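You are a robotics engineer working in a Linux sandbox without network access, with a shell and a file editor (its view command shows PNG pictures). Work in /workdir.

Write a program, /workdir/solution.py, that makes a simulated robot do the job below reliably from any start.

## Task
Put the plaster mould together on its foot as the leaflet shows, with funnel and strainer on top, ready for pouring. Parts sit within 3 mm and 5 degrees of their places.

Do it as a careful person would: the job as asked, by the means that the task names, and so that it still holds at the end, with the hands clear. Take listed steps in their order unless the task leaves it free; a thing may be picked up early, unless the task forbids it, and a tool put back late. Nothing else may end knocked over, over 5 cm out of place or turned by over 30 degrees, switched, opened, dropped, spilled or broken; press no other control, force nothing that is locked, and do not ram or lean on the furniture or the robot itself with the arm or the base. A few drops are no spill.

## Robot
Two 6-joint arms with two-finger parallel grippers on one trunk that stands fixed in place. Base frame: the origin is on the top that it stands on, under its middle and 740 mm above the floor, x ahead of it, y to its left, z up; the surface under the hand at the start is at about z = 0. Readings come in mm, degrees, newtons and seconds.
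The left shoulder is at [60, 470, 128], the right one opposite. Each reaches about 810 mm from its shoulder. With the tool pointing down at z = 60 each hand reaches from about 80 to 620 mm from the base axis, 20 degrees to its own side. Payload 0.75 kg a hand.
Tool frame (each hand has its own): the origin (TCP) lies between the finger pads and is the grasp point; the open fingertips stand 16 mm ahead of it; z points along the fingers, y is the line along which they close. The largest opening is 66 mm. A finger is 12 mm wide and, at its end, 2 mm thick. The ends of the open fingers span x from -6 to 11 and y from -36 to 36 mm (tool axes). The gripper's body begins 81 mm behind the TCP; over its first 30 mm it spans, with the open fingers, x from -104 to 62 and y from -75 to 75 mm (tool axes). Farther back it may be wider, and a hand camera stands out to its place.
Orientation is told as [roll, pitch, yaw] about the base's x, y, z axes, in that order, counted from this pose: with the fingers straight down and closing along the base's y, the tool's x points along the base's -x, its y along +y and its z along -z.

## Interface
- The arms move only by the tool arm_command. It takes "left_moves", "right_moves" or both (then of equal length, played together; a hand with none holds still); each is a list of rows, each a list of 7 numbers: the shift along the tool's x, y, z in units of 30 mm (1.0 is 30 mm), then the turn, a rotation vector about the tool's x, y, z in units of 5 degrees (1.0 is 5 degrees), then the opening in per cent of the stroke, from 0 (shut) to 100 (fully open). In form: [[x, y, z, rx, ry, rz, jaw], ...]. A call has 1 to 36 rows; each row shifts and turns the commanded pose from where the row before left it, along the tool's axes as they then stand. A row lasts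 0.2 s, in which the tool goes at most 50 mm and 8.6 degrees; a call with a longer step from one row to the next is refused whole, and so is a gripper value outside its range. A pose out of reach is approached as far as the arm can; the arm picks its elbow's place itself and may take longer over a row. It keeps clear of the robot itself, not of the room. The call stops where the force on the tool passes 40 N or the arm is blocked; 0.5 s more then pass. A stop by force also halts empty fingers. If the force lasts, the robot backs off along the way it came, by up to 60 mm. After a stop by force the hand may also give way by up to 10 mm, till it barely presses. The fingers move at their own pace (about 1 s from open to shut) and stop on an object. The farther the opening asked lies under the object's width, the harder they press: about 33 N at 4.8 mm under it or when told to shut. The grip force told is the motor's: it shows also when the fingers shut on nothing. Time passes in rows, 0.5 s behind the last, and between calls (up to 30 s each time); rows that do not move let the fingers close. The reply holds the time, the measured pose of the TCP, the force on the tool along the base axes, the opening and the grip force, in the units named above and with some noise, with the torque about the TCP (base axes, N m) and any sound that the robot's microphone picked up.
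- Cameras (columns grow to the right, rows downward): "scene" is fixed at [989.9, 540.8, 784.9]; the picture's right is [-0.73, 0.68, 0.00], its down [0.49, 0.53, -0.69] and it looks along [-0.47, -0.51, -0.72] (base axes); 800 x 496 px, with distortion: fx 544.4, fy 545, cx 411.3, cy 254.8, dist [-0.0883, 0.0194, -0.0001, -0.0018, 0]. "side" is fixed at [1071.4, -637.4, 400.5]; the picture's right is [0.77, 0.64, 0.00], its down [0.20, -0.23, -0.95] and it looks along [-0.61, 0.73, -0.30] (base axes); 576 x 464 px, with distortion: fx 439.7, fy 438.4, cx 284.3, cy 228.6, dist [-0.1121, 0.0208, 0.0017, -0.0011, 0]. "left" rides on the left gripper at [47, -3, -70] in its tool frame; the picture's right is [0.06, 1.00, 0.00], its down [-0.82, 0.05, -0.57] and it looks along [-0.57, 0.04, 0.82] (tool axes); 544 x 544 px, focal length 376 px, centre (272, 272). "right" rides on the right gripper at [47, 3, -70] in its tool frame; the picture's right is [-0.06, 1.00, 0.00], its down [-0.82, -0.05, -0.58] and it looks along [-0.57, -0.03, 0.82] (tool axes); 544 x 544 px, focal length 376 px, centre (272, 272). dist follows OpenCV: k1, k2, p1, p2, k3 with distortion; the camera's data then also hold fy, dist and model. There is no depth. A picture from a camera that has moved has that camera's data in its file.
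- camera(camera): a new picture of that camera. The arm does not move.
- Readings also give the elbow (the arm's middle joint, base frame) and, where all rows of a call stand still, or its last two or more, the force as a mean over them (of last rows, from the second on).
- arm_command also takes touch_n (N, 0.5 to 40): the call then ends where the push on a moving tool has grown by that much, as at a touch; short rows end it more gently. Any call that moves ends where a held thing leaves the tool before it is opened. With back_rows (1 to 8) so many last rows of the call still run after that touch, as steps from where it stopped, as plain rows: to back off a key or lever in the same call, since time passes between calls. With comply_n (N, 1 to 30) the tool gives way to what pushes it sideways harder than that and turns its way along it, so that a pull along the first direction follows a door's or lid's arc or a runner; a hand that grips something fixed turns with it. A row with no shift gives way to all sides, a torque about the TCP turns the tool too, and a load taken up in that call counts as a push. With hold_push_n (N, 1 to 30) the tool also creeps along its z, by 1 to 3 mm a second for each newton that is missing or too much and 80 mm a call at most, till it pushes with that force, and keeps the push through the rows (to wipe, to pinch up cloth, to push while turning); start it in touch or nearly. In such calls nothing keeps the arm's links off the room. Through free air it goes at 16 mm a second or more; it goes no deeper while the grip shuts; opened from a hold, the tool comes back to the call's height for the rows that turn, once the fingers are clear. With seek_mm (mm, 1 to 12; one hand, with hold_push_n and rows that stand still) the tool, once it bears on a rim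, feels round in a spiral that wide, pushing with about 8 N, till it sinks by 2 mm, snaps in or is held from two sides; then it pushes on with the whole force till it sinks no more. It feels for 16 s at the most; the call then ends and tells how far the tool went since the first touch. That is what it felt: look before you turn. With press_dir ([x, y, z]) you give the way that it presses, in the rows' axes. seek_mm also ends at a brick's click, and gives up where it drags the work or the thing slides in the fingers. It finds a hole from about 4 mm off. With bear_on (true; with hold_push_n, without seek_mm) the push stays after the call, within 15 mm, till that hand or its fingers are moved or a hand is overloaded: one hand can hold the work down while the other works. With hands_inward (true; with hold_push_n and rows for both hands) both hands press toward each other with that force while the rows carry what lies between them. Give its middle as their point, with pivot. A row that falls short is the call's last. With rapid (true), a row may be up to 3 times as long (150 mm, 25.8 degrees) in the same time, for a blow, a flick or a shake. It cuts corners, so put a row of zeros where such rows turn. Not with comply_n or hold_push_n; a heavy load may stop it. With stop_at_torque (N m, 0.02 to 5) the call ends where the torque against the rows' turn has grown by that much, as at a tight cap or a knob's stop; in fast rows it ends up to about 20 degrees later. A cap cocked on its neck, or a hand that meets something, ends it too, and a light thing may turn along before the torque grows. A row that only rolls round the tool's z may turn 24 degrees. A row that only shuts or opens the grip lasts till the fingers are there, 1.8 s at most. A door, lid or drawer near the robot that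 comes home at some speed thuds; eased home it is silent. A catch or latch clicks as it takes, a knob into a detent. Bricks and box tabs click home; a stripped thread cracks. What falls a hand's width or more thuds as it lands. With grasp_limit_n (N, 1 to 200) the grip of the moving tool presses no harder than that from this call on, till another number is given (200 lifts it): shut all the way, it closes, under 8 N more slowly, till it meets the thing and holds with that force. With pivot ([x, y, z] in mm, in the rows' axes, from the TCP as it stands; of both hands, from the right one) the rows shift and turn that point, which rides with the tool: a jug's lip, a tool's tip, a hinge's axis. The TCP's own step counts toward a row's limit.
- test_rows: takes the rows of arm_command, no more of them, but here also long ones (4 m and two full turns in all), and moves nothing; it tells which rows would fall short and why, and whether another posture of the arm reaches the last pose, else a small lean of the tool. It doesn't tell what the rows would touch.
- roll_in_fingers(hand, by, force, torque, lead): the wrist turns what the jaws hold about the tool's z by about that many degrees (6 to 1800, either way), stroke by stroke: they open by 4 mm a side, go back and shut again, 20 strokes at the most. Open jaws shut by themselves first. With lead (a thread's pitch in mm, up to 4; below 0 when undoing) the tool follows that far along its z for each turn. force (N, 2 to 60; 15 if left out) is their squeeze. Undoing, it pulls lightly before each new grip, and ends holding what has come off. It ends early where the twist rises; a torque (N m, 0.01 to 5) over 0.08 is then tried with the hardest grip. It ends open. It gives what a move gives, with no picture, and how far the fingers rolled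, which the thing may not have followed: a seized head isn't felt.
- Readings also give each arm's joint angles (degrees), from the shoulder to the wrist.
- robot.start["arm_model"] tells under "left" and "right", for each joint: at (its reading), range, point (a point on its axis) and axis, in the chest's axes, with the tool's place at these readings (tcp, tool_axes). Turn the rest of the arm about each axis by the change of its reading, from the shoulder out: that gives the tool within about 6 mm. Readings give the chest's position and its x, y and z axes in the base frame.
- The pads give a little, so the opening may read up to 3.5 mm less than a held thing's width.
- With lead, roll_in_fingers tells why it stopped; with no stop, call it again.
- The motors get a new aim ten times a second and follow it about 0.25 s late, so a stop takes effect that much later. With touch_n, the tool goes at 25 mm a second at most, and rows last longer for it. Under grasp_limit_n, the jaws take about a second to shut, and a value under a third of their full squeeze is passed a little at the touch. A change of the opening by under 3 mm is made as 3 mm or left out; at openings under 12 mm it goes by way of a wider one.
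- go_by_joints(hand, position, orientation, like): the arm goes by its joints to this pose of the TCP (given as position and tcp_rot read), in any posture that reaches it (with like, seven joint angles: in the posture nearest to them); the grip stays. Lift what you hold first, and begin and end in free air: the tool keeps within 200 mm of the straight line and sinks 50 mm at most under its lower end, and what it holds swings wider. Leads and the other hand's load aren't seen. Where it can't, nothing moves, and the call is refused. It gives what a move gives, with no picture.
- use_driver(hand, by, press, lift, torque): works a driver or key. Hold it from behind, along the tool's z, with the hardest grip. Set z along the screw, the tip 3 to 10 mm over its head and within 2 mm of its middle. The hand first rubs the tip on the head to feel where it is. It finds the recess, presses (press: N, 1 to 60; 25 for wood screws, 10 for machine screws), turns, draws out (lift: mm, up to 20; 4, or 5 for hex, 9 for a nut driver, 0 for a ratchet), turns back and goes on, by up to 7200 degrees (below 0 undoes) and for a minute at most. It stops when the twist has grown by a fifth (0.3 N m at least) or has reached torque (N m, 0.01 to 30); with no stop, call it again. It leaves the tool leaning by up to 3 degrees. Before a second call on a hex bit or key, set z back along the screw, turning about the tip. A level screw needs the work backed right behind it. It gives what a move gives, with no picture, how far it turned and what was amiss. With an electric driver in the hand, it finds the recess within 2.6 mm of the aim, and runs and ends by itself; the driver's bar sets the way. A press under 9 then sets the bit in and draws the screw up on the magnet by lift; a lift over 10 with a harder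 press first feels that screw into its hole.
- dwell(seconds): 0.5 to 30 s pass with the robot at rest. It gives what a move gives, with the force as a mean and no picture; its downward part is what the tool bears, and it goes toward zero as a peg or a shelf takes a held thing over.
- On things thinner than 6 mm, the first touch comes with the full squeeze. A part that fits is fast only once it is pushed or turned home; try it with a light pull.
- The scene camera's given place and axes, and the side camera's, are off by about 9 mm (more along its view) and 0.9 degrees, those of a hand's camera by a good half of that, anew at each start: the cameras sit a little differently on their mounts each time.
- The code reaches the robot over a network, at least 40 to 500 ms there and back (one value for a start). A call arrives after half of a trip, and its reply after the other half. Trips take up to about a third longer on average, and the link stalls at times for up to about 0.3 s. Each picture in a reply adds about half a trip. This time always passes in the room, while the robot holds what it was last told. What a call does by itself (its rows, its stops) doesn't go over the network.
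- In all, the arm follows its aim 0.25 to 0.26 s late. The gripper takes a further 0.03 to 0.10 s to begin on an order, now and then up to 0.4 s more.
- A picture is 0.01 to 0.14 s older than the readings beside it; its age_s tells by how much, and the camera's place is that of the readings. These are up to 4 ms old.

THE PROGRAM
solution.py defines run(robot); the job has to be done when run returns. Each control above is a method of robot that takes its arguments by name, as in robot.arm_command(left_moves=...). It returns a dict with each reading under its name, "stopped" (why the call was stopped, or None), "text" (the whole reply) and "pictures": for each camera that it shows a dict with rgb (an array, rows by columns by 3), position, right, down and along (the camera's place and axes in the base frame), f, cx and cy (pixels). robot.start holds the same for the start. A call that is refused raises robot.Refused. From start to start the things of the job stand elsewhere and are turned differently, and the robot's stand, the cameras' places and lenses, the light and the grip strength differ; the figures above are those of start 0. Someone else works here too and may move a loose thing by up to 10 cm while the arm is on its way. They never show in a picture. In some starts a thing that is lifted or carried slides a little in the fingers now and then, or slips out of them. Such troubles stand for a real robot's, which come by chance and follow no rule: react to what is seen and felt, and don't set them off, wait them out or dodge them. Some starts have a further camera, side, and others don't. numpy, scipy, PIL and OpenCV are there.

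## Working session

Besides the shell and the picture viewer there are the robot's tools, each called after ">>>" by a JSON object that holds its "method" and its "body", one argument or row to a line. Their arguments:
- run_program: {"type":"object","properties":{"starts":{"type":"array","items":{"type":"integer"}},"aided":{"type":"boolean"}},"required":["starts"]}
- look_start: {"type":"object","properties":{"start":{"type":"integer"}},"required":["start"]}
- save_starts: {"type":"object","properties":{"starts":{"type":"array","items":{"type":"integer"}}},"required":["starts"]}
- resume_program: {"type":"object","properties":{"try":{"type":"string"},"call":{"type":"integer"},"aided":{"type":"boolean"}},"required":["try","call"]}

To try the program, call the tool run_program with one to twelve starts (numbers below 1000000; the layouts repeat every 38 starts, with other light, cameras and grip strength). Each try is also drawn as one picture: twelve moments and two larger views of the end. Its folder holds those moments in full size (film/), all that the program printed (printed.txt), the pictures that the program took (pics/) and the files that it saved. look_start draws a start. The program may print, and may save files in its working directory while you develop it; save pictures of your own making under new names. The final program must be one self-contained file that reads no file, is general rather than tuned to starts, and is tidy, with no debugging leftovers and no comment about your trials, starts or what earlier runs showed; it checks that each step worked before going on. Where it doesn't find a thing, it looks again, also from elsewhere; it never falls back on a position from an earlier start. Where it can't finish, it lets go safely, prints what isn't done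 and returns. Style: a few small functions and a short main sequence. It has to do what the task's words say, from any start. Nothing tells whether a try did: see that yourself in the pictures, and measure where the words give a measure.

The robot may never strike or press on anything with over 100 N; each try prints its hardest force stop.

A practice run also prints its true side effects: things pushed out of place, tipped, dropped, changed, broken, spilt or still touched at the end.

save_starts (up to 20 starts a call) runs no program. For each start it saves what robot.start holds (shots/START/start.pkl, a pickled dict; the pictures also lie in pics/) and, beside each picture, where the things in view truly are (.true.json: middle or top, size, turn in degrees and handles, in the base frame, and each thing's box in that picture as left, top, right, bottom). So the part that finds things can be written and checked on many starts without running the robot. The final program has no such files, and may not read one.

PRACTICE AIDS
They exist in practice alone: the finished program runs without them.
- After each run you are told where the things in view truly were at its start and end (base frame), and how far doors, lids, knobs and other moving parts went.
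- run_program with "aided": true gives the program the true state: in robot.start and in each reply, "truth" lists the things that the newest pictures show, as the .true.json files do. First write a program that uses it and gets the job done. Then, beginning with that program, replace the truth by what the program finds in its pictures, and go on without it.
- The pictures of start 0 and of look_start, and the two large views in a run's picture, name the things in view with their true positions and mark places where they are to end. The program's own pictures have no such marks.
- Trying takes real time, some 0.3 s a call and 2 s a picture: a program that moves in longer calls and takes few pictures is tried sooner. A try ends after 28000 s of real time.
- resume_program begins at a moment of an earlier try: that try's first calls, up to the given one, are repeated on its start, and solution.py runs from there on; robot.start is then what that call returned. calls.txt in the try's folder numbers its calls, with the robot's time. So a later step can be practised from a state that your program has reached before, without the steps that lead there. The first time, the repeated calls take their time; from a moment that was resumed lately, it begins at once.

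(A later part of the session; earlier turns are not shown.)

```bash
cd /workdir && cat src/55_grips.py src/60_look.py
```

```text
# ---------------------------------------------------------------- choosing grips and routes

Grip = namedtuple("Grip", "pose held width opening lead_in cost seats")
Route = namedtuple("Route", "cost hand grip path kind")
STAND_OFF, LIFT, DETOUR_COST, DEAD_END_COST = 45, 25, 1.5, 20


def pinches(frames, leans, depth, width, cost=0.0, seats=True):
    """Grips that come along the z of each frame, close along its y and lean about that. The
    fingertips go depth beyond the frame's origin."""
    poses = [(frame @ turn("y", lean) @ turn("z", flip) @ shift(-3.6, 0, depth - 16), lean)
             for frame in frames for lean in leans for flip in (0, 180)]
    return [Grip(pose, pose, width, min(width + 16, FULL_OPENING), pose @ shift(z=-26), cost + (lean / 30) ** 2, seats)
            for pose, lean in poses]


def across(azimuth, radius, z):
    """A frame that looks down on a part and closes along its radius."""
    return turn("z", azimuth) @ shift(radius, 0, z) @ turn("x", 180) @ turn("z", 90)


def astride(azimuth, radius, z):
    """A frame that looks down on a lug or handle and closes across it."""
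    return turn("z", azimuth) @ shift(radius, 0, z) @ turn("y", 180)


def edge_grips(side, roll):
    """Grips for a wall on its back: they come down steeply on one edge, and it rolls into line."""
    frame = across(36 * side, 31.6, 80)
    grips = pinches([frame], side * np.array([48, 60, 72]), 3, 31, roll / 10, seats=False)
    steeper = nudged(np.eye(4), np.array([0, 0, 0, 0, 0, roll * side]), frame[:3, 3])
    return [grip._replace(pose=steeper @ grip.pose, lead_in=steeper @ grip.lead_in, opening=56) for grip in grips]


def scoop_grips(end, cost):
    """Grips for a wall on its face: one fingertip slides along the table and under an end of it,
    which tips up into line. The end's frame lies at that fingertip, with z out of the wall."""
    grips = pinches([end @ turn("y", 31) @ across(0, FULL_OPENING / 2, 0)], [0], 0, 31, cost, seats=False)
    held = pinches([end @ across(0, 21, 0)], [0], 0, 31)
    return [grip._replace(held=level.pose, lead_in=shift(*(18 * end[:3, 2] + (3, 0, 0))) @ grip.pose, opening=FULL_OPENING)
            for grip, level in zip(grips, held)]


FLIP = turn("x", 180)
GRIPS = {
    WALL: sum([pinches([across(a, 30.6, 83)], range(-42, 43, 6), 9, 32, (a / 40) ** 2) for a in range(-28, 29, 14)]
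              + [edge_grips(side, roll) for side in (-1, 1) for roll in (15, 28)]
              + [scoop_grips(shift(11.4, 0, 75.5), 5), scoop_grips(shift(11.7, 0, 9) @ FLIP, 8)], []),
    HOOP: pinches([astride(a, 63, 9) for a in (0, 180)], range(-9, 55, 9), 3, 13.5),
    COLLAR: pinches([across(a, 0, 20) for a in range(0, 360, 15)], (0, 12, 24, 36, 48), 4, 58)
    + pinches([across(a, 0, 17) @ FLIP for a in range(0, 360, 15)], (0, 24, 48, 70, 90), 4, 58, seats=False),
    FUNNEL: pinches([across(a, 39, 60) for a in range(0, 360, 30)], range(-48, 49, 12), 6, 4)
    + pinches([across(a, 0, 9) @ FLIP for a in range(0, 360, 30)], (0, 20, 40, 60, 80), 4, 26.8, seats=False),
    STRAINER: pinches([astride(0, 58, 18)], range(-36, 55, 9), 3, 11.8)
    + pinches([astride(0, 82, 17) @ FLIP], range(-45, 46, 15), 2, 11.8, seats=False),
}


def grip_costs(hand, shape, paths, grips, obstacles):
    """What it costs to bring a shape along each of the paths by each of the grips; inf where the
    hand cannot get to a path's end, stand off from there, or reach its beginning."""
    grasps, openings = np.array([grip.pose for grip in grips]), np.array([grip.opening for grip in grips])
    firsts, poses = (np.array([path[end] for path in paths])[:, None] for end in (0, -1))
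    tools = poses @ grasps
    joints = hand.joints(np.array([tools, tools @ shift(z=-STAND_OFF), firsts @ grasps]))
    margin = joint_margin(joints).min(0)
    floors = (poses[..., 2, :3] @ shape.hull.T).min(-1) + poses[..., 2, 3]
    tips = tools[..., 2, :] @ (3.6, 0, 16, 1) - 5 * abs(tools[..., 2, 0]) - (openings / 2 + 2) * abs(tools[..., 2, 1])
    costs = np.where((margin > 0) & (tips > floors - 1), np.maximum(0, 1 - margin / 12), np.inf)
    rows, columns = np.nonzero(np.isfinite(costs))
    bare = copy.copy(hand)
    bare.load = None
    for first in range(0, len(rows), 100):
        row, column = rows[first:first + 100], columns[first:first + 100]
        gap = np.minimum(*(clearance(bare, stage[row, column], openings[column], obstacles) for stage in joints[:2]))
        costs[row, column] += np.where(gap > 4, np.maximum(0, 1 - gap / 20), np.inf)
    return costs


def cheapest(hand, shape, paths, grips, costs, obstacles):
    """For each path, the cheapest of the grips with their costs that also serves for it, and that cost."""
    usable = np.flatnonzero(np.isfinite(costs))
    if not len(usable):
        return [None] * len(paths), np.full(len(paths), np.inf)
    held = [grips[k]._replace(pose=grips[k].held) for k in usable]
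    totals = grip_costs(hand, shape, paths, held, obstacles) + costs[usable]
    return [grips[k] for k in usable[totals.argmin(1)]], totals.min(1)


def from_above(pose):
    return [shift(z=LIFT) @ pose, pose]


def stages(bench, thing, kind):
    """The places at which a thing may change grips, the nearest to the mould first, and the ways it
    may be turned there: level in the air, at rest on the bare table, or put aside just as it is."""
    if kind == "air":
        places = [(x, bench.middle + y, z) for x in (400, 470) for y in (-170, -90, 0, 90, 170) for z in (160, 230)]
        turns = [turn("z", yaw) @ turn("y", 90) @ turn("z", spin) for yaw in (-110, -70, 70, 110) for spin in (0, 90, 180, 270)]
    else:
        places, rest = [(*spot, 0) for spot in bench.spots], thing.pose if kind == "aside" else thing.shape.rests[0]
        turns = [turn("z", yaw) @ thing.shape.grounded(rest) for yaw in range(0, 360, 15)]
    others, chosen = bench.obstacles(None, [thing])[:, :3], []
    room = norm(apply(turns[0], thing.shape.hull)[:, :2], axis=1).max() + 16
    for place in sorted(places, key=lambda place: norm(place - bench.foot.pivot) + 0.3 * norm(place - thing.pivot)):
        gap = norm((others - place)[:, :2], axis=1)[others[:, 2] > place[2] - 70].min(initial=999)
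        if gap > room and all(norm(np.subtract(place, old)) > 35 for old in chosen):
            chosen.append(place)
    return chosen[:20], turns


def detours(bench, thing, kind, starts, finishes):
    """The routes to a change of grips. starts and finishes tell, for each hand, what each grip
    costs before and after that."""
    shape, (places, turns), obstacles = thing.shape, stages(bench, thing, kind), bench.obstacles(None, [thing])
    for rank, place in enumerate(places):
        paths = [from_above(shift(*place) @ pose) for pose in turns]
        after = {hand: cheapest(hand, shape, paths, GRIPS[shape], finishes[hand], obstacles)[1] for hand in bench.hands}
        for hand, grips, costs in starts:
            chosen, totals = cheapest(hand, shape, paths, grips, costs, obstacles)
            totals += after[hand.other] if kind == "air" else np.minimum(np.minimum(*after.values()), DEAD_END_COST)
            totals += DETOUR_COST + rank / 30 + bench.whims(1)
            yield Route(totals.min(), hand, chosen[totals.argmin()], paths[totals.argmin()], kind)


def plan(bench, thing, paths, kinds=("seat", "table", "air"), handing_over=False):
    """The cheapest route for a thing: by one of the paths into its seat, or to a change of grips."""
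    shape, grips, beside = thing.shape, GRIPS[thing.shape], bench.obstacles(None, [thing, *bench.built])
    own = np.array([grip.cost for grip in grips]) + bench.whims(len(grips))
    holders, routes = [hand for hand in bench.hands if hand.load is thing], [Route(np.inf, None, None, None, None)]
    if holders and not handing_over:
        starts = [(hand, [hand.grip._replace(held=hand.grasp)], np.zeros(1)) for hand in holders]
    else:
        near_mould = norm((thing.pivot - bench.foot.pivot)[:2]) < 50
        around = {hand: bench.obstacles(hand if holders else None, [thing] + bench.built * bool(near_mould)) for hand in bench.hands}
        starts = [(hand, grips, own + grip_costs(hand, shape, [from_above(thing.pose)], grips, around[hand])[0])
                  for hand in bench.hands if not hand.load]
    for kind in kinds:
        if kind == "seat":
            for hand, choice, costs in starts:
                chosen, totals = cheapest(hand, shape, paths, choice, np.where([g.seats for g in choice], costs, np.inf), beside)
                routes.append(Route(totals.min(), hand, chosen[totals.argmin()], paths[totals.argmin()], kind))
        else:
            finishes = {hand: np.where([grip.seats for grip in grips], own + grip_costs(hand, shape, paths, grips, beside).min(0), np.inf)
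                        for hand in bench.hands}
            routes += detours(bench, thing, kind, starts, finishes)
        best = min(routes, key=lambda route: route.cost)
        if best.cost < (3 + bench.setbacks / 2 if kind == "seat" and not holders else DEAD_END_COST):
            break
    return best


# ---------------------------------------------------------------- looking

PARTS = {FOOT: 1, WALL: 3, HOOP: 1, COLLAR: 1, FUNNEL: 1, STRAINER: 1}


class MouldAstray(Trouble):
    """The mould does not show where it should."""


def lacking(things):
    return [shape for shape, count in PARTS.items() if sum(thing.shape is shape for thing in things) < count]


def standing(thing):
    """Where a thing that stands on either end is bound to be: level, on the table or a board."""
    axis = thing.pose[:3, 2] * np.sign(thing.pose[2, 2])
    level = nudged(thing.pose, np.r_[0, 0, 0, np.degrees(np.cross(axis, UP))], thing.pivot)
    return shift(z=(0 if thing.shape is FOOT else 7) - apply(level, thing.shape.hull)[:, 2].min()) @ level


def level_by(hand, view, found):
    """Learns the hand's error from those of the things found that stand upright."""
    level = [thing for thing in found if thing.shape not in (HOOP, STRAINER) and abs(thing.pose[2, 2]) > 0.99]
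    if level:
        for thing in found:
            thing.doubt = doubt(30, 30, 1 if thing.shape is FOOT else 4, 0.3, 0.3, 8) if thing in level else loose(thing.shape, 30)
        priors = [view.pose] + [standing(thing) if thing in level else thing.pose for thing in found]
        view.doubt_left = adjust([view], found, (3, 3, 2, 2), [view, *found], priors)
        hand.learn(view)


def survey_view(bench, hand):
    """Finds anew all loose parts that the hand has in plain view."""
    view = hand.view()
    placed = bench.built and view.shows(view.project(bench.foot.pivot), 60) and locate(bench, hand, 45, view)
    mark_colours(view, bench.middle)
    known = [thing for thing in bench.things if thing not in bench.loose]
    found = find_parts(view, lacking(known), known)
    if not placed:
        level_by(hand, view, found)
    bench.things = known + [old for old in bench.loose if not in_plain_view(view, old)
                            and all(norm(old.pivot - new.pivot) > 30 for new in found)]
    for thing in sorted(found, key=lambda thing: thing.score):
        if thing.shape not in lacking(bench.things):
            alike = [old for old in bench.loose if old.shape is thing.shape]
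            bench.things.remove(min(alike, key=lambda old: norm(old.pivot - thing.pivot) + 1000 * (old in found)))
        bench.things.append(thing)
    bench.spots = sorted({*bench.spots, *bare_spots(view)})


def look_down(bench, hand, x, y):
    hand.opening = FULL_OPENING
    travel(bench, hand, *(overhead(hand, x + dx, y + dy) for dx, dy in ((0, 0), (-40, 0), (0, 50), (0, -50))))
    survey_view(bench, hand)


def find_foot(bench):
    """Finds the foot, by which both hands take their bearings from then on."""
    for x, y in [(x, y) for x in (400, 330, 480) for y in (-20, 60, -120, 160)]:
        hand = bench.hands[y < 0]
        look_down(bench, hand, x, y)
        bench.things = [thing for thing in bench.things if thing.shape is FOOT]
        if bench.things:
            bench.built = list(bench.things)
            bench.foot.pose, bench.middle = shift(*bench.foot.pose[:2, 3]), bench.foot.pose[1, 3]
            locate(bench, hand, 12)
            look_down(bench, hand.other, 400, bench.middle + 0.1 * hand.other.shoulder[1])
            return
    raise Trouble("the foot is not to be found")


def find_mould(bench):
    """Looks for the mould from above, in case it has been moved."""
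    hand = min(bench.hands, key=lambda hand: (bool(hand.load), norm(hand.shoulder - bench.foot.pivot)))
    x, y = bench.foot.pivot[:2]
    travel(bench, hand, *(overhead(hand, x - 70, y + share * hand.shoulder[1]) for share in (0.05, 0.15, 0.3)))
    view = hand.view()
    view.doubt = doubt(60, 60, 4, 0.3, 0.3, 0.3)
    if track(view, bench.built, view, 115, bench.things) < 0.4:
        raise MouldAstray("the mould is not to be found")
    for thing in bench.built:
        thing.pose = shift(*(view.expected - view.pose)[:2, 3]) @ thing.pose


def survey(bench, wanted):
    """Looks down from place after place, the nearest to a lost part first, while parts are missing.
    Only for the wanted shape does it search the whole table."""
    stations = [(400, bench.middle + y) for y in (290, -290, 420, -420, 150, -150)]
    if bench.lost is not None:
        stations = [bench.lost[:2] + offset for offset in ((-50, 0), (30, 0), (-110, 0), (-30, 110), (-30, -110))] + stations
    stations += [(x, y) for x in (330, 480) for y in (-500, -360, -220, -80, 80, 220, 360, 500)]
    for count, (x, y) in enumerate(stations):
        at_hand = any(thing.shape is wanted for thing in bench.loose)
        if not lacking(bench.things) or at_hand and count >= 4:
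            bench.lost = None
            return
        look_down(bench, bench.hands[int(y < 0)], x, y)
    raise Trouble(f"no {wanted.name} is to be found")


def sight(bench, view, thing, reach, lean=None):
    """Finds a thing anew in a view, up to reach mm from where it is thought to be."""
    before = thing.pose
    thing.doubt = loose(thing.shape, reach) if lean is None else doubt(reach, reach, reach, lean, lean, lean)
    if track(view, [thing], thing, reach, bench.things) < 0.45:
        thing.pose = before
        return False
    return True


def locate(bench, hand, reach, view=None):
    """A view from the hand, placed by the mould in it."""
    view = view or hand.view()
    if track(view, bench.built, view, reach, bench.things) < 0.35:
        raise MouldAstray("the mould is not where it was")
    hand.learn(view)
    return view


def see_hold(bench, hand, view, reach, lean=4):
    """Corrects how the load sits in the hand by a view of it. Tells whether it was seen."""
    seen = sight(bench, view, hand.load, reach, lean) or sight(bench, view, hand.load, 30, 10)
    hand.grasp = inv(hand.load.pose) @ hand.pose
    return seen


def watch(bench, hand, reach):
    """Lets the other hand see where the hand's load truly is."""
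    if not see_hold(bench, hand, locate(bench, hand.other, 3), reach, 3):
        raise Trouble(f"the {hand.load.shape.name} is not seen in the hand")
```

```bash
cd /workdir && cat src/70_skills.py src/90_main.py dev/dbg.py; cat show.sh mk.sh b.sh dev/ed.py
```

```text
# ---------------------------------------------------------------- taking and placing

def holds(hand):
    return hand.width > 0.5 * hand.grip.width


def check_hold(hand):
    if not holds(hand):
        raise Trouble(f"the {hand.load.shape.name} is not in the fingers")


def close_in(bench, hand, thing, grip):
    """Brings the open fingers round a thing, under the hand's own camera."""
    hand.opening = FULL_OPENING
    travel(bench, hand, thing.pose @ grip.pose @ shift(z=-STAND_OFF))
    for reach, stage in ((25, grip.lead_in), (8, grip.pose), (3, grip.pose), (3, grip.pose)):
        if not sight(bench, hand.view(), thing, reach):
            bench.forget(thing)
            raise Trouble(f"the {thing.shape.name} is not where it was")
        if norm((thing.pose @ grip.pose - hand.pose)[:3, 3]) < 2:
            break
        hand.opening = grip.opening if stage is grip.pose else FULL_OPENING
        hand.settle(thing.pose @ stage)


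def take(bench, hand, thing, grip):
    """Grips a thing and lifts it, or takes it over from the other hand."""
    close_in(bench, hand, thing, grip)
    grasp = inv(thing.pose) @ hand.pose @ inv(grip.pose) @ grip.held
    hand.set_opening(0)
    hand.load, hand.grip, hand.grasp = thing, grip, grasp
    check_hold(hand)
    if hand.other.load is thing:
        let_go(hand.other)
    else:
        hand.slide(shift(z=LIFT if grip.held is grip.pose else 3 * LIFT) @ hand.pose)
    check_hold(hand)
    see_hold(bench, hand, hand.view(), *((5, 4) if grip.held is grip.pose else (15, 12)))


def let_go(hand):
    hand.set_opening(min(hand.width + 14, FULL_OPENING))
    hand.load = None
    hand.slide(hand.pose @ shift(z=-STAND_OFF), pace=8)


def set_down(bench, hand, path):
    """Stands the load on the table, lowering it till the arm no longer follows."""
    travel(bench, hand, path[0] @ hand.grasp)
    check_hold(hand)
    see_hold(bench, hand, hand.view(), 8)
    hand.settle(shift(z=11) @ path[-1] @ hand.grasp, 2)
    for height in range(3, -22, -4):
        tool = shift(z=height) @ path[-1] @ hand.grasp
        hand.slide(tool, pace=3, free=False)
        if hand.pose[2, 3] > tool[2, 3] + 5:
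            break
    let_go(hand)


def miss(thing, goal):
    """How far a part is from the goal, in the goal's axes: mm at its middle, then degrees."""
    step = step_between(np.eye(4), inv(goal) @ thing.pose, thing.shape.middle)
    if not thing.shape.spin:
        step[3:] = np.degrees(np.cross(UP, (inv(goal) @ thing.pose)[:3, 2]))
    return step


def steer(bench, hand, goal, within):
    """Brings the load to a pose in free air, under the other hand's camera."""
    for attempt in range(7):
        hand.settle(goal @ hand.grasp)
        check_hold(hand)
        watch(bench, hand, 6)
        if norm(miss(hand.load, goal) * [1, 1, 0.3, 0.7, 0.7, 0.6]) < within + 0.15 * attempt:
            return
    raise Trouble(f"the {hand.load.shape.name} cannot be brought over its seat")


def lower_in(bench, hand, seat, depth):
    """Lowers the load into its seat, which holds it once it is within depth of the bottom."""
    push = 1.0
    for _ in range(3):
        hand.slide(shift(z=-push) @ seat @ hand.grasp, pace=3, free=False)
        check_hold(hand)
        watch(bench, hand, 6)
        off = miss(hand.load, seat)
        if norm(off[:2]) > 4 or norm(off[3:]) > 6:
            break
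        if off[2] < 2.5:
            return
        push += min(off[2], 5)
    if off[2] > depth or norm(off[:2]) > 4 or norm(off[3:]) > 6:
        raise Trouble(f"the {hand.load.shape.name} does not go into its seat")


def fit_in(bench, hand, path, depth):
    """Brings the load along the path into its seat while the other hand watches, and lets go."""
    thing, seat = hand.load, path[-1]
    tools = [pose @ hand.grasp for pose in (path[-2], path[0], seat)] + [seat @ hand.grasp @ shift(z=-STAND_OFF)]
    hand.other.opening = FULL_OPENING
    travel(bench, hand.other, *viewpoints(bench, hand.other, Thing(thing.shape, path[-2]), tools))
    locate(bench, hand.other, 25)
    if norm(miss(thing, seat)[:2]) < 10 and norm(miss(thing, seat)[3:]) < 25:
        path = [thing.pose, *path[-2:]]
    else:
        travel(bench, hand, path[0] @ hand.grasp)
    check_hold(hand)
    watch(bench, hand, 20)
    for pose in path[1:-1]:
        steer(bench, hand, pose, 1.4 if pose is path[-2] else 2.6)
    lower_in(bench, hand, seat, depth)
    let_go(hand)
    thing.pose = shift(z=seat[2, 3] - thing.pose[2, 3]) @ thing.pose


def back_off(bench, hand):
    """Frees a hand from where trouble left it. A load is lifted, or forgotten if it is gone."""
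    hand.set_opening(hand.opening)
    if hand.load and not holds(hand):
        thing, hand.load = hand.load, None
        bench.forget(thing)
    if hand.load:
        if hand.pose[2, 3] < 240:
            hand.slide(shift(z=LIFT) @ hand.pose, free=False)
        see_hold(bench, hand, hand.view(), 10)
    elif hand.opening < FULL_OPENING or clearance(hand, hand.posture[None], hand.width, bench.obstacles(hand))[0] < 12:
        let_go(hand)
        hand.opening = FULL_OPENING


# ---------------------------------------------------------------- the job

Step = namedtuple("Step", "shape azimuth height depth entries")
SIDEWAYS = [[(48, 34 * side, 28), (14, 3 * side, 20), (0.8, 0, 18)] for side in (-1, 0, 1)]
STEPS = [Step(WALL, 120, 20, 6, SIDEWAYS),
         Step(WALL, 240, 20, 6, SIDEWAYS),
         Step(WALL, 0, 20, 6, SIDEWAYS),
         Step(HOOP, 90, 86.2, 16, [[(0, 0, 52), (0, 0, 32)]]),
         Step(COLLAR, 0, 103.5, 3.5, [[(0, 0, 34), (0, 0, 14)]]),
         Step(FUNNEL, 0, 114, 12, [[(0, 0, 46), (0, 0, 28)]]),
         Step(STRAINER, 90, 166.5, 7, [[(0, 0, 38), (0, 0, 19)]])]
MOST_TROUBLES = 30


def steps_left(bench):
    return [step for step in STEPS if all(thing.step is not step for thing in bench.built)]


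def places(bench, step):
    """The poses that the leaflet allows the part of a step."""
    return [bench.foot.pose @ shift(z=step.height) @ turn("z", step.azimuth + spin)
            for spin in range(0, 360, step.shape.spin or 15)]


def place_of(bench, thing):
    return min(places(bench, thing.step), key=lambda place: norm(place - thing.pose))


def paths_to(bench, step):
    """The ways into the seat of a step. A wall follows the walls already there, with a little room."""
    turns = [miss(thing, place_of(bench, thing))[5] for thing in bench.built if thing.shape is step.shape]
    give = turn("z", np.clip(sum(turns) / max(len(turns), 1), -2, 2)) @ shift(0.4 * (step.shape is WALL))
    return [[place @ give @ shift(*offset) for offset in [*entry, (0, 0, 0)]]
            for place in places(bench, step) for entry in step.entries]


def first_route(bench, step, paths):
    """The part to use for a step, and its route."""
    held = [hand.load for hand in bench.hands if hand.load]
    if not held:
        survey(bench, step.shape)
    spare = held or [thing for thing in bench.loose if thing.shape is step.shape]
    for thing in sorted(spare, key=lambda thing: norm(thing.pivot - apply(paths[0][-1], step.shape.middle))):
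        route = plan(bench, thing, paths)
        if route.hand:
            return thing, route
    for thing in spare:
        bench.forget(thing)
    raise Trouble(f"no grip takes the {step.shape.name} to its place")


def install(bench, step):
    """Takes a part, changes grips as often as its route asks, and puts it into its seat."""
    paths = paths_to(bench, step)
    thing, route = first_route(bench, step, paths)
    for _ in range(10):
        hand, handing_over = route.hand, False
        if not hand:
            break
        if hand.load is not thing:
            take(bench, hand, thing, route.grip)
        elif route.kind == "table":
            set_down(bench, hand, route.path)
        elif route.kind == "air":
            travel(bench, hand, route.path[-1] @ hand.grasp)
            check_hold(hand)
            handing_over = True
        else:
            fit_in(bench, hand, route.path, step.depth)
            thing.step = step
            bench.built.append(thing)
            return
        route = plan(bench, thing, paths, handing_over=handing_over)
    raise Trouble(f"no grip takes the {step.shape.name} to its place")


def misplaced(bench):
    """The built parts that are out of their places, by a view from each hand."""
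    views, parts = [locate(bench, hand, 8) for hand in bench.hands], bench.built[1:]
    for thing in parts:
        thing.doubt = doubt(2, 2, 2, 2, 2, 2)
    priors = [view.pose for view in views] + [place_of(bench, thing) for thing in parts]
    adjust(views, bench.built, (9, 7, 5, 4, 3, 2, 2), views + parts, priors, others=bench.things)
    offs = [miss(thing, place_of(bench, thing)) for thing in parts]
    return [thing for thing, off in zip(parts, offs)
            if thing.seen > 60 and (thing.score < 0.42 or norm(off[:3]) > 2.6 or norm(off[3:]) > 4)]


def inspect(bench):
    """Checks the mould, looking again from elsewhere in case of doubt. A part that is out of its
    place counts as loose again, unless others hold it."""
    doubtful = misplaced(bench)
    for hand in bench.hands if doubtful else ():
        hand.opening = FULL_OPENING
        travel(bench, hand, *viewpoints(bench, hand, doubtful[-1], [hand.other.pose]))
    wrong = misplaced(bench) if doubtful else []
    free = [thing for thing in wrong if thing.shape in (bench.built[-1].shape, HOOP)]
    for thing in free:
        bench.built.remove(thing)
        if not any(sight(bench, hand.last_view, thing, 20, 10) for hand in bench.hands):
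            bench.forget(thing)
    if free:
        raise Trouble(f"the {free[0].shape.name} is not in its place")
    return wrong


def put_aside(bench):
    for hand in bench.hands:
        if hand.load:
            route = plan(bench, hand.load, paths_to(bench, steps_left(bench)[0]), ("table", "aside"))
            if route.hand:
                set_down(bench, hand, route.path)


def recover(bench, trouble):
    bench.setbacks += 1
    for hand in bench.hands:
        back_off(bench, hand)
    if isinstance(trouble, MouldAstray):
        find_mould(bench)
    if bench.setbacks % 4 == 0:
        put_aside(bench)


def assemble(bench):
    """Does the steps that are left. Gives the parts that are out of place and cannot be got at."""
    if not bench.built:
        find_foot(bench)
    wrong = inspect(bench) if not steps_left(bench) else []
    while steps_left(bench):
        install(bench, steps_left(bench)[0])
        wrong, bench.setbacks = inspect(bench), 0
    return wrong


def withdraw(bench):
    """Puts down what is still held and takes both hands clear."""
    for action in [put_aside] + [lambda bench, hand=hand: travel(bench, hand, home(hand)) for hand in 2 * bench.hands]:
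        try:
            action(bench)
        except (Trouble, bench.robot.Refused) as trouble:
            print("Trouble:", trouble)


def run(robot):
    bench, trouble, wrong = Bench(robot), None, []
    for _ in range(MOST_TROUBLES):
        try:
            if trouble:
                recover(bench, trouble)
            wrong = assemble(bench)
            break
        except (Trouble, robot.Refused) as error:
            print("Trouble:", trouble := error)
    withdraw(bench)
    undone = [step.shape.name for step in steps_left(bench)] + [thing.shape.name for thing in wrong]
    print("Not in place: " + ", ".join(undone) if undone else "The mould is ready for pouring.")


# ================= development hooks (not part of the final program)
import pickle, time, traceback, os
np.set_printoptions(suppress=True, precision=1, linewidth=220)
DBG = dict(n=0, truth=[], bench=None, log=[])
_SH={'mould foot':(FOOT,(0,0,15),0),'mould wall':(WALL,(12.6,25.2,45),60),'mould hoop':(HOOP,(0,0,9),0),'pouring collar':(COLLAR,(0,0,15.25),0),'slip funnel':(FUNNEL,(0,0,32),0),'slip strainer':(STRAINER,(26,0,10.5),0)}
def _now(): return max(h.reading['time'] for h in DBG['bench'].hands) if DBG['bench'] else 0
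_F=open('dbg.txt','w')
def _say(*a): print('%5.0f'%_now(), *a, file=_F, flush=True)
def _p(T): return '%s yaw %.1f tilt %.1f'%(T[:3,3], bearing(T[:,0]), tilt_of(T))
def _shot(view, things, tag):
    k=1.5; im=cv2.resize(view.rgb,None,fx=k,fy=k,interpolation=cv2.INTER_CUBIC)
    for t in things:
        for q in view.project(apply(t.pose,visible_edges(view,t,DBG['bench'].things)[:,:3]))*k+0.25:
            cv2.circle(im,tuple(np.round(q*16).astype(int).tolist()),12,(0,255,0),-1,cv2.LINE_AA,4)
    cv2.imwrite('d%03d_%s.jpg'%(view.number,tag),im[...,::-1],[1,88])
def _hook(name, after=None, before=None, owner=None):
    old = getattr(owner,name) if owner else globals()[name]
    def new(*a, **k):
        if before: before(*a, **k)
        r = old(*a, **k)
        if after: after(r, *a, **k)
        return r
    setattr(owner,name,new) if owner else globals().__setitem__(name,new)
class _Spy:
    def __init__(s, robot): s._r=robot; s.start=robot.start; s.Refused=robot.Refused; s.calls=0
    def __getattr__(s, name):
        def call(**k):
            r=getattr(s._r,name)(**k); s.calls+=1; DBG['calls']=s.calls
            if 'truth' in r: DBG['truth']=r['truth']
            if r.get('stopped'): _say('STOPPED',name,r['stopped'])
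            for l in r.get('text','').split('\n'):
                if 'sound' in l or 'heard' in l: _say('SOUND',l)
            if name=='camera': DBG['pic']=r['pictures'][k['camera']]
            return r
        return call
def _view(v,hand):
    DBG['n']+=1; v.number=DBG['n']
    DBG['log'].append(dict(n=v.number,call=DBG['calls'],side=hand.side,pose=v.pose,posture=hand.posture,error=hand.error,mount=hand.mount,doubt=v.doubt,truth=DBG['truth'],meta={k:x for k,x in DBG['pic'].items() if k!='rgb'},
        blockers=[(b.shape.width,b.shape.margin,b.pose) for b in v.blockers],things=[(t.shape.name,t.pose,t in DBG['bench'].built,t is hand.load,t is hand.other.load) for t in DBG['bench'].things]))
def _truth(thing):
    c=[t for t in DBG['truth'] if t['name'] in _SH and _SH[t['name']][0] is thing.shape]
    if not c: return ''
    sh,mid,y=_SH[c[0]['name']]; p=apply(thing.pose@turn('z',-y),mid); t=min(c,key=lambda t:norm(t['centre']-p))
    f=[t for t in DBG['truth'] if t['name']=='mould foot']; b=DBG['bench'].built
    o=np.subtract(f[0]['centre'],b[0].pivot) if f and b else 0
    return 'est-true %s yaw %.1f truetilt %s'%(p+o-t['centre'], wrap(bearing(thing.pose[:,0])-y-t['yaw'],sh.spin) if sh.spin else 0, t['tilt'])
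_hook('__init__',lambda r,b,robot: DBG.update(bench=b),owner=Bench)
_hook('view',_view,owner=Hand)
_hook('survey_view',lambda v,b,h:(_shot(h.last_view,b.things,'survey'),_say('survey',h.last_view.number,h.side,h.error,[t.shape.name for t in b.things])))
_hook('survey',lambda r,b,*a,**k:DBG['n']>DBG['n0'] and [_say('   ',t.shape.name,_p(t.pose),'%.2f'%t.score,_truth(t)) for t in b.things if t not in b.built[1:]],lambda *a,**k:DBG.update(n0=DBG['n']))
def _sight(r,b,v,t,reach,*a,**k):
    _shot(v,[t],'sight'); _say(' sight',v.number,t.shape.name,'%.2f'%t.score,'moved',step_between(DBG['was'],t.pose,t.pivot),_truth(t))
_hook('sight',_sight,lambda b,v,t,*a,**k: DBG.update(was=t.pose))
def _locate(v,b,h,reach,*a,**k):
    if reach>8: _shot(v,b.built,'locate'); _say(' locate',v.number,h.side,h.error,[round(t.score,2) for t in b.built])
_hook('locate',_locate)
_hook('plan',lambda r,b,t,*a,**k:_say('PLAN none',t.shape.name,_p(t.pose)) if not r.hand else _say('PLAN',t.shape.name,r.kind,r.hand.side,'cost %.2f'%r.cost,'grip','az %.0f'%bearing(r.grip.pose[:3,3]),'lean %.0f'%(180-tilt_of(r.grip.pose)),'goal',_p(r.path[-1]),'call',DBG.get('calls')))
_hook('set_opening',lambda r,h,o:_say(' jaw',h.side,'%.0f'%o,'->',h.width),owner=Hand)
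_hook('watch',lambda r,b,h,*a,**k:_say('   at',(inv(b.built[0].pose)@h.load.pose)[:3,3],'yaw %.1f tilt %.1f'%(bearing(h.load.pose[:,0]),tilt_of(h.load.pose)),'w',h.width,'trim',h.trim))
_hook('misplaced',lambda r,b,*a,**k:[_shot(h.last_view,b.built,'measure') for h in b.hands]+[_say('  built',t.shape.name,_p(inv(b.built[0].pose)@t.pose),'%.2f'%t.score,t.seen,_truth(t),'WRONG'*(t in r)) for t in b.built[1:]])
_hook('__init__',lambda r,e,*a:_say('TROUBLE',*a,'call',DBG.get('calls')),owner=Trouble)
def _follow(r,h,path,**k):
    q=np.array(h.reading[h.side+'_joint angles']); e=h.pose[:3,3]-h.links(path[-1])[1][:3,3]
    DBG['moves'].append(dict(call=DBG['calls'],side=h.side,path=path,q0=DBG['q0'],got=h.joints(h.pose),q=q,aim=h.aim,read=h.read_pose,trim=h.trim,error=h.error,F=h.reading[h.side+'_contact_force'],load=h.load and h.load.shape.name))
    if DBG.get('verbose'): _say('      mv',DBG['calls'],h.side[0],len(path),'dq',path[-1]-DBG['q0'],'miss q',h.joints(h.pose)-path[-1],'xyz',e,'q',path[-1])
DBG['moves']=[]; DBG['verbose']=0
_hook('follow',lambda r,h,p,*a,**k:_follow(r,h,p),lambda h,*a,**k: DBG.update(q0=h.joints(h.pose)),owner=Hand)
_run=run
def run(robot):
    t0=time.process_time()
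    try: _run(_Spy(robot))
    except Exception: _say(traceback.format_exc()); print(traceback.format_exc()[-400:])
    pickle.dump(DBG['log'],open('log.pkl','wb')); pickle.dump(DBG['moves'],open('moves.pkl','wb')); _say('END cpu %.0f'%(time.process_time()-t0),'views',DBG['n'])
#!/bin/bash
# show.sh run [from to] : compact debug log
awk -v a=${2:-0} -v b=${3:-99999} '$1+0>=a && $1+0<=b' runs/$1/dbg.txt | grep -v "${4:-XXXX}" | sed 's/  */ /g; s/\[ /[/g' | cut -c1-150 | awk '{k=$0; sub(/^ *[0-9]+ /,"",k); if(k!=p) print; p=k}'
#!/bin/bash
cd /workdir; cat src/[1-9]*.py dev/dbg.py "$@" > solution.py; python -c "import ast;ast.parse(open('solution.py').read())"
#!/bin/bash
cat "$@" > /workdir/solution.py
def sub(f,a,b,n=1):
    f='/workdir/'+f; s=open(f).read(); assert a in s,(f,a); open(f,'w').write(s.replace(a,b) if n==0 else s.replace(a,b,n))
def between(f,start,end,new):
    f='/workdir/'+f; s=open(f).read(); i=s.index(start); j=s.index(end,i) if end else len(s); open(f,'w').write(s[:i]+new+s[j:])
```

```bash
cd /workdir && cat src/30_vision.py src/35_find.py
```

```text
# ---------------------------------------------------------------- fitting shapes to pictures

EDGE_VARIANCE = 2.0


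class View:
    """A picture without distortion, and the pose of its camera (x right, y down, z along)."""

    def __init__(self, picture):
        self.rgb = np.ascontiguousarray(picture["rgb"])
        self.focus = np.array([picture["f"], picture.get("fy", picture["f"])], float)
        self.centre = np.array([picture["cx"], picture["cy"]]) - 0.5
        if "dist" in picture:
            lens = np.array([[self.focus[0], 0, self.centre[0]], [0, self.focus[1], self.centre[1]], [0, 0, 1]])
            self.rgb = cv2.undistort(self.rgb, lens, np.array(picture["dist"], float))
        left, _, right = np.linalg.svd(np.column_stack([picture[axis] for axis in ("right", "down", "along")]))
        self.pose = make_pose(left @ right, picture["position"])
        self.size = np.array(self.rgb.shape[1::-1])
        self.smooth = cv2.GaussianBlur(self.rgb.astype(np.float32), (0, 0), 0.75)
        self.grain = max(0.5, float(np.median(abs(np.diff(self.smooth, axis=1)))))
        self.doubt, self.blockers, self.cache = None, [], {}

    @property
    def pivot(self):
        return self.pose[:3, 3]

    def project(self, points):
        local = (points - self.pose[:3, 3]) @ self.pose[:3, :3]
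        return local[..., :2] / np.maximum(local[..., 2:], 1.0) * self.focus + self.centre

    def rays(self, pixels):
        return np.insert((pixels - self.centre) / self.focus, 2, 1.0, axis=-1) @ self.pose[:3, :3].T

    def ground(self, pixels, height):
        rays = self.rays(np.asarray(pixels, float))
        return self.pose[:3, 3] + rays * (height - self.pose[2, 3]) / np.minimum(rays[..., 2:], -1e-3)

    def shows(self, pixels, border=3):
        return ((pixels > border) & (pixels < self.size - 1 - border)).all(-1)

    def trace(self, pose, edges):
        """Where edges at this pose lie in the picture, and the picture's directions across them."""
        pixels = self.project(apply(pose, edges[:, :3]))
        along = self.project(apply(pose, edges[:, :3] + 0.1 * edges[:, 3:])) - pixels
        return pixels, unit(along)[:, ::-1] * [-1, 1]

    def sample(self, pixels, across, offsets, sideways=0.0):
        spots = (pixels + across[:, ::-1] * [-sideways, sideways])[:, None] + across[:, None] * offsets[:, None]
        spots = spots.astype(np.float32)
        return cv2.remap(self.smooth, spots[..., 0], spots[..., 1], cv2.INTER_CUBIC, borderMode=cv2.BORDER_REPLICATE)

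    def steps_across(self, pixels, across, span):
        """The offsets at which the colour steps, within span of each pixel, and how clearly (0 to 1)."""
        offsets = np.arange(-span - 1, span + 1.1, 0.5)
        colours = sum(self.sample(pixels, across, offsets, sideways) for sideways in (-1.3, 0, 1.3)) / 3
        slope = norm(colours[:, 2:] - colours[:, :-2], axis=2) / 1.73
        where, strength = peaks(slope, offsets[1:-1])
        return where, np.clip((strength - 1.5 * self.grain) / (5 + 2 * self.grain), 0, 3) ** 0.5


def peaks(curves, offsets):
    """The refined place and the height of each local maximum; the height is 0 elsewhere."""
    before, here, after = curves[:, :-2], curves[:, 1:-1], curves[:, 2:]
    fine = 0.5 * (before - after) / np.minimum(before - 2 * here + after, -1e-6)
    return (offsets[1:-1] + np.clip(fine, -0.5, 0.5) * (offsets[1] - offsets[0]),
            np.where((here > before) & (here >= after), here, 0))


def hidden(points, eye, blockers):
    """Which of the points the blockers hide from the eye."""
    result = np.zeros(len(points), bool)
    for blocker in blockers:
        shape, local = blocker.shape, inv(blocker.pose)
        starts, end = apply(local, points), apply(local, eye)
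        ways = unit(end - starts)
        nearest = ((shape.middle - starts) * ways).sum(1)
        half = np.sqrt(np.maximum(shape.radius ** 2 - ((shape.middle - starts) ** 2).sum(1) + nearest ** 2, 0))
        first, last = np.maximum(nearest - half, 0.8), np.minimum(nearest + half, norm(end - starts, axis=1) - 8)
        test = np.flatnonzero((last > first) & ~result)
        if len(test):
            along = np.linspace(first[test], last[test], 110, axis=1, dtype=np.float32)[..., None]
            spots = starts[test, None].astype(np.float32) + ways[test, None].astype(np.float32) * along
            result[test] = shape.contains(spots).any(1)
    return result


def grippers_in(view):
    return [Thing(blocker.shape, view.pose @ blocker.pose) for blocker in view.blockers]


def visible_edges(view, thing, others=(), every=1):
    eye = view.pose[:3, 3]
    edges = thing.shape.edges(apply(inv(thing.pose), eye))[::every]
    points = apply(thing.pose, edges[:, :3])
    not_end_on = abs(((edges[:, 3:] @ thing.pose[:3, :3].T) * unit(eye - points)).sum(1)) < 0.93
    keep = not_end_on & view.shows(view.project(points))
    blockers = [thing] + [other for other in others if other is not thing] + grippers_in(view)
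    return edges[keep][~hidden(points[keep], eye, blockers)]


def edge_equations(view, thing, edges, span):
    """The colour steps near each edge point, and how the point moves in the picture with a
    small shift of the thing or a turn of it about the origin."""
    pixels, across = view.trace(thing.pose, edges)
    points = apply(thing.pose, edges[:, :3])
    local = (points - view.pose[:3, 3]) @ view.pose[:3, :3]
    pull = across * view.focus / local[:, 2:]
    pull = np.column_stack([pull, -(pull * local[:, :2]).sum(1) / local[:, 2]]) @ view.pose[:3, :3].T
    where, clear = view.steps_across(pixels, across, span)
    return points, pull, where, clear * view.shows(pixels)[:, None]


def adjust(views, things, spans, free, priors=None, edges=None, others=()):
    """Moves the free ones of the views and things till the edges lie on the pictures, looking spans
    pixels far, round by round. Each thing's score becomes the share of its edges that were found.
    Gives the doubt that is left."""
    priors = priors or [item.pose for item in free]
    edges = edges or [[visible_edges(view, thing, [*things, *others]) for thing in things] for view in views]
    pairs = [(v, t, e) for v, row in zip(views, edges) for t, e in zip(things, row) if len(e) > 5]
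    stiffness = EDGE_VARIANCE * inv(block_diag(*[item.doubt for item in free]))
    for thing in things:
        thing.score, thing.seen = 0.0, 0
    if not pairs:
        return EDGE_VARIANCE * inv(stiffness)
    for span in spans:
        blocks = []
        for view, thing, seen in pairs:
            points, pull, where, clear = edge_equations(view, thing, seen, span)
            signs = [(item is thing) - (item is view) for item in free]
            slope = np.hstack([sign * np.hstack([pull, np.radians(np.cross(points - item.pivot, pull))])
                               for sign, item in zip(signs, free)])
            blocks.append((slope, where, clear, np.full(len(points), things.index(thing))))
        slope, where, clear, owner = (np.concatenate(column) for column in zip(*blocks))
        drift = np.concatenate([step_between(prior, item.pose, item.pivot) for prior, item in zip(priors, free)])
        step, rows = np.zeros(len(drift)), np.arange(len(slope))
        for width in np.array([0.6, 0.45, 0.33, 0.25]) * span:
            misses = where - (slope @ step)[:, None]
            best = (clear / (1 + (misses / (1.5 * width)) ** 2)).argmax(1)
            miss, found = misses[rows, best], np.minimum(clear[rows, best], 1)
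            weighted = slope.T * (found / (1 + (miss / width) ** 2) ** 2 / max(1.0, width) ** 2)
            step = np.linalg.solve(weighted @ slope + stiffness, weighted @ where[rows, best] - stiffness @ drift)
        for k, item in enumerate(free):
            item.pose = nudged(item.pose, step[6 * k:6 * k + 6], item.pivot)
    for k, thing in enumerate(things):
        thing.seen = (owner == k).sum()
        thing.score = float((found * np.exp(-miss ** 2))[owner == k].sum() / max(30, thing.seen))
    return EDGE_VARIANCE * inv(weighted @ slope + stiffness)


def edge_maps(view):
    """For each of eight directions, how clearly the colour steps that way at each pixel."""
    if "edges" not in view.cache:
        blurred = cv2.GaussianBlur(view.smooth, (0, 0), 0.8)
        dx, dy = cv2.Sobel(blurred, -1, 1, 0) / 8, cv2.Sobel(blurred, -1, 0, 1) / 8
        total = np.sqrt((dx ** 2 + dy ** 2).mean(2)) + 1e-6
        clear = np.clip((total - view.grain) / (4 + view.grain), 0, 1.5) ** 0.7
        maps = [np.sqrt(((dx * np.cos(a) + dy * np.sin(a)) ** 2).mean(2)) / total for a in np.arange(8) * np.pi / 8]
        view.cache["edges"] = [(clear * share ** 6).astype(np.float32) for share in maps]
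    return view.cache["edges"]


def sum_of_shifts(maps, pixels, reach):
    """The mean of maps[k] at pixels[k] + shift, for all shifts up to reach."""
    total = np.zeros((2 * reach + 1, 2 * reach + 1), np.float32)
    for layer, (x, y) in zip(maps, np.round(pixels).astype(int) - reach):
        window = layer[max(y, 0):max(y + 2 * reach + 1, 0), max(x, 0):max(x + 2 * reach + 1, 0)]
        total[max(-y, 0):max(-y, 0) + window.shape[0], max(-x, 0):max(-x, 0) + window.shape[1]] += window
    return total / max(len(pixels), 1)


def edge_shifts(view, maps, things, edges, reach):
    """How well the things' edges lie on the picture, for all shifts up to reach."""
    pixels, across = (np.vstack(x) for x in zip(*[view.trace(t.pose, e) for t, e in zip(things, edges)]))
    directions = np.round(np.arctan2(across[:, 1], across[:, 0]) * 8 / np.pi).astype(int) % 8
    return sum_of_shifts([maps[k] for k in directions], pixels, reach)


def sideways_step(view, point, pixels):
    """The shift that moves a point by so many pixels in the picture."""
    depth = (point - view.pose[:3, 3]) @ view.pose[:3, 2]
    return view.pose[:3, :2] @ (pixels / view.focus * depth)


def steps_within(limit, spacing):
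    return np.arange(-int(limit / spacing), int(limit / spacing) + 1) * spacing


def turned_poses(thing, pose):
    """The pose, and others spun or tipped from it as far as the thing's doubt makes likely."""
    tip, _, spin = np.sqrt(thing.doubt.diagonal()[3:])
    spun = [pose @ turn("z", angle) for angle in steps_within(1.6 * spin * bool(thing.shape.spin), 4)]
    tips = [np.r_[0, 0, 0, apply(turn("z", way), (1.5 * tip, 0, 0))] for way in range(0, 360 * (tip > 6), 60)]
    return spun + [nudged(pose, step, apply(pose, thing.shape.middle)) for step in tips]


def track(view, things, free, reach, others=(), tries=5):
    """Fits the view to the things, or the one thing to the view, whichever is free, from up to
    reach mm off. Gives the share of the edges that were found."""
    prior, sign = free.pose, -1 if free is view else 1
    edges = [visible_edges(view, thing, [*things, *others]) for thing in things]
    counts = np.array([len(seen) for seen in edges])
    if counts.sum() < 20:
        return 0.0
    centre = np.vstack([apply(t.pose, e[:, :3]) for t, e in zip(things, edges)]).mean(0)
    distance, guesses = norm(centre - view.pivot), []
    pixels = int(min(110, reach * view.focus[0] / distance) + 2)
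    for depth in steps_within(min(reach, 24), distance / 25):
        for turned in [prior] if free is view else turned_poses(free, prior):
            free.pose = shift(*(depth * unit(centre - view.pivot))) @ turned
            scores = edge_shifts(view, edge_maps(view), things, [seen[::2] for seen in edges], pixels)
            _, best, _, place = cv2.minMaxLoc(cv2.GaussianBlur(scores, (0, 0), 1.5))
            guesses.append((best, shift(*sign * sideways_step(view, centre, np.subtract(place, pixels))) @ free.pose))
    results = []
    for free.pose in [prior] + [pose for _, pose in sorted(guesses, key=lambda guess: -guess[0])[:tries]]:
        adjust([view], things, (9, 6, 4, 3, 2), [free], [prior], [edges])
        results.append((counts @ [thing.score for thing in things], free.pose))
    free.pose = max(results, key=lambda result: result[0])[1]
    view.doubt_left = adjust([view], things, (4, 3, 2, 2), [free], [prior], others=others)
    return counts @ [thing.score for thing in things] / counts.sum()


FINGER_EDGES = [((8.85, 2.19, 15), (13.93, 12.88, -10)), ((-0.37, -0.09, 15.8), (7.13, -0.09, 15.8)),
                ((-1.87, 0.1, 14), (-16.01, 4.04, -25))]


def fit_mount(view, mount, width):
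    """The camera's true pose in the tool frame, from the outline of the dark fingers in its
    picture, and the share of that outline found."""
    sides = [np.vstack([line(*np.add(ends, (0, width / 2, 0)) * (1, side, 1), 1.0) for ends in FINGER_EDGES])
             for side in (-1, 1)]
    cores = np.repeat([(4, -width / 2 - 2, 0), (4, width / 2 + 2, 0)], len(sides[0]), axis=0)
    edges, fingers, stiffness = np.vstack(sides), Thing(None, np.eye(4)), np.array([4, 4, 6, 0.4, 0.4, 0.4]) ** -2
    view.pose, rows = mount, np.arange(len(edges))
    for span in (50, 35, 25, 15, 10, 6, 4, 3):
        pixels, across = view.trace(fingers.pose, edges)
        outward = np.sign(((pixels - view.project(cores)) * across).sum(1))[:, None]
        offsets = np.arange(-span - 3, span + 3.1, 0.5)
        grey = view.sample(pixels, across * outward, offsets).mean(2)
        where, rise = peaks((grey[:, 7:-5] - grey[:, 5:-7]) * (grey[:, :-12] < 90), offsets[6:-6])
        best = (rise * np.exp(-0.5 * (where / span) ** 2)).argmax(1)
        target, found = where[rows, best], (rise[rows, best] > 4) & view.shows(pixels)
        points, pull = edge_equations(view, fingers, edges, 1)[:2]
        slope = -outward * np.hstack([pull, np.radians(np.cross(points - view.pose[:3, 3], pull))])
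        drift, step = step_between(mount, view.pose, view.pose[:3, 3]), np.zeros(6)
        for _ in range(5):
            weight = found / ((span / 5) ** 2 + (target - slope @ step) ** 2)
            step = np.linalg.solve((slope.T * weight) @ slope + np.diag(stiffness),
                                   (slope.T * weight) @ target - stiffness * drift)
        view.pose = nudged(view.pose, step, view.pose[:3, 3])
    return view.pose, np.mean(found & (abs(target - slope @ step) < 0.7))


# ---------------------------------------------------------------- finding parts on the table

WORK_AREA = np.array([[200, -660], [720, 660]])
LEAFLET_FRONT, LEAFLET_HALF_WIDTH = 290, 245


def loose(shape, reach=12):
    """How far a resting part may lie off a guess. Flat parts may lean on the edge of a board."""
    lean = 10 if shape in (HOOP, STRAINER) else 3
    return doubt(reach, reach, reach, lean, lean, 8)


def grown(mask, pixels):
    return cv2.dilate(mask.astype(np.uint8), cv2.getStructuringElement(cv2.MORPH_ELLIPSE, (2 * pixels + 1,) * 2)) > 0


def closed(mask, pixels):
    return ~grown(~grown(mask, pixels), pixels)


def mark_colours(view, middle):
    """Marks the free pixels, which show the work area clear of the fingers, those of them that are
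    paler, bluer or redder than the wood, and how much lighter than the table they are."""
    grid = np.stack(np.meshgrid(*(np.arange(4, size, 8) for size in view.size)), -1)
    ground = view.ground(grid, 20)
    covered = hidden(ground.reshape(-1, 3), view.pose[:3, 3], grippers_in(view)).reshape(grid.shape[:2])
    free = ~grown(covered, 1) & ((ground[..., :2] > WORK_AREA[0]) & (ground[..., :2] < WORK_AREA[1])).all(-1)
    free &= (ground[..., 0] > LEAFLET_FRONT + 5) | (abs(ground[..., 1] - middle) > LEAFLET_HALF_WIDTH)
    view.free = cv2.resize(free.astype(np.uint8), view.size, interpolation=cv2.INTER_NEAREST) > 0
    log = np.log(cv2.GaussianBlur(view.smooth, (0, 0), 1) + 5)
    blue, red = (tint - np.median(tint[view.free]) for tint in (log[..., 2] - log[..., 0], log[..., 0] - log[..., 1]))
    masks = {"pale": (blue > 0.135) & (blue < 0.62), "blue": blue > 0.62, "red": red > 0.27}
    view.masks = {colour: mask & view.free for colour, mask in masks.items()}
    view.light = log.mean(2) - np.percentile(log.mean(2)[view.free & ~masks["pale"]], 75)


def silhouette(view, thing):
    pixels = view.project(apply(thing.pose, thing.shape.skin))
    mask = np.zeros(view.rgb.shape[:2], bool)
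    mask[tuple(np.round(pixels[view.shows(pixels, 0)]).astype(int).T[::-1])] = True
    return closed(mask, 3)


def in_plain_view(view, thing):
    pixels = view.project(apply(thing.pose, thing.shape.skin))
    return view.shows(pixels).all() and view.free[tuple(pixels.astype(int).T[::-1])].mean() > 0.9


def resting_things(shape):
    """The ways in which a shape may rest, the usual ones first, each with how likely it is."""
    for rest in shape.rests:
        for yaw in range(0, (shape.spin or 1) if abs(rest[2, 2]) > 0.99 else 360, 18):
            yield Thing(shape, shift(z=5) @ turn("z", yaw) @ rest, loose(shape)), 1 if rest is shape.rests[0] else 0.88


def explain(view, maps, seed, blob, shapes, known):
    """The resting part that best explains a blob of colour round a pixel, and how well."""
    guesses = []
    for shape in shapes:
        for thing, likely in resting_things(shape):
            thing.pose = shift(*(view.ground(seed, thing.pivot[2]) - thing.pivot)) @ thing.pose
            edges = visible_edges(view, thing, known, every=2)
            if len(edges) > 30:
                reach = int(45 * view.focus[0] / norm(thing.pivot - view.pivot))
                _, best, _, place = cv2.minMaxLoc(edge_shifts(view, maps, [thing], [edges], reach))
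                middle = view.ground(view.project(thing.pivot) + place - reach, thing.pivot[2])
                thing.pose = shift(*(middle - thing.pivot)) @ thing.pose
                guesses.append((best * overlap(view, thing, blob), likely, thing))
    results = [(0.0, None)]
    for _, likely, thing in sorted(guesses, key=lambda guess: -guess[0])[:8]:
        results.append((likely * track(view, [thing], thing, 6, known, tries=2) * overlap(view, thing, blob), thing))
    return max(results, key=lambda result: result[0])


def overlap(view, thing, blob):
    """How well a thing and a blob of its colour cover each other."""
    shown, mask = silhouette(view, thing) & view.free, view.masks[thing.shape.colour]
    return np.sqrt(grown(mask, 2)[shown].mean() * grown(shown, 2)[blob & mask].mean()) if shown.any() else 0.0


def find_parts(view, shapes, known):
    """The parts of these shapes that are in plain view beside the known things."""
    found = []
    for colour, mask in view.masks.items():
        wanted = [shape for shape in shapes if shape.colour == colour]
        near = grown(mask, 4) | ~view.free
        maps = [cv2.GaussianBlur(layer * near - 0.5 * ~near, (0, 0), 1.5) for layer in edge_maps(view)]
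        left = closed(mask, 50 if colour == "red" else 3)
        for thing in known:
            left &= ~grown(closed(silhouette(view, thing), 50), 6)
        for _ in range(8 if wanted else 0):
            _, depth, _, seed = cv2.minMaxLoc(cv2.distanceTransform(left.astype(np.uint8), cv2.DIST_L2, 3))
            if depth < 9:
                break
            blob = cv2.connectedComponents(left.astype(np.uint8))[1]
            blob = blob == blob[seed[::-1]]
            seed = np.clip(np.mean(np.nonzero(blob), 1)[::-1], np.subtract(seed, 30), np.add(seed, 30))
            merit, best = explain(view, maps, seed, blob, wanted, [*known, *found]) if mask[blob].any() else (0, None)
            if merit > 0.45 and in_plain_view(view, best):
                found.append(best)
                blob = grown(closed(silhouette(view, best), 50), 8)
            left &= ~blob
    return found


def bare_spots(view):
    """The places where the picture shows a hand's breadth of bare table, not of a darker board."""
    step = cv2.morphologyEx(cv2.GaussianBlur(view.light, (0, 0), 1), cv2.MORPH_GRADIENT, np.ones((5, 5)))
    bare = view.free & ~view.masks["pale"] & (step < 0.13) & (view.light > -0.3)
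    spots = np.mgrid[340:620:20, -560:561:20].reshape(2, -1).T
    disc = np.vstack([ring(radius, 0, 180)[:, :3] for radius in (12, 30, 47)])
    pixels = view.project(np.insert(spots, 2, 0, axis=1)[:, None] + disc)
    seen = view.shows(pixels).all(1)
    columns, rows = np.moveaxis(pixels[seen].astype(int), -1, 0)
    return [tuple(spot) for spot in spots[seen][bare[rows, columns].mean(1) > 0.995]]
```

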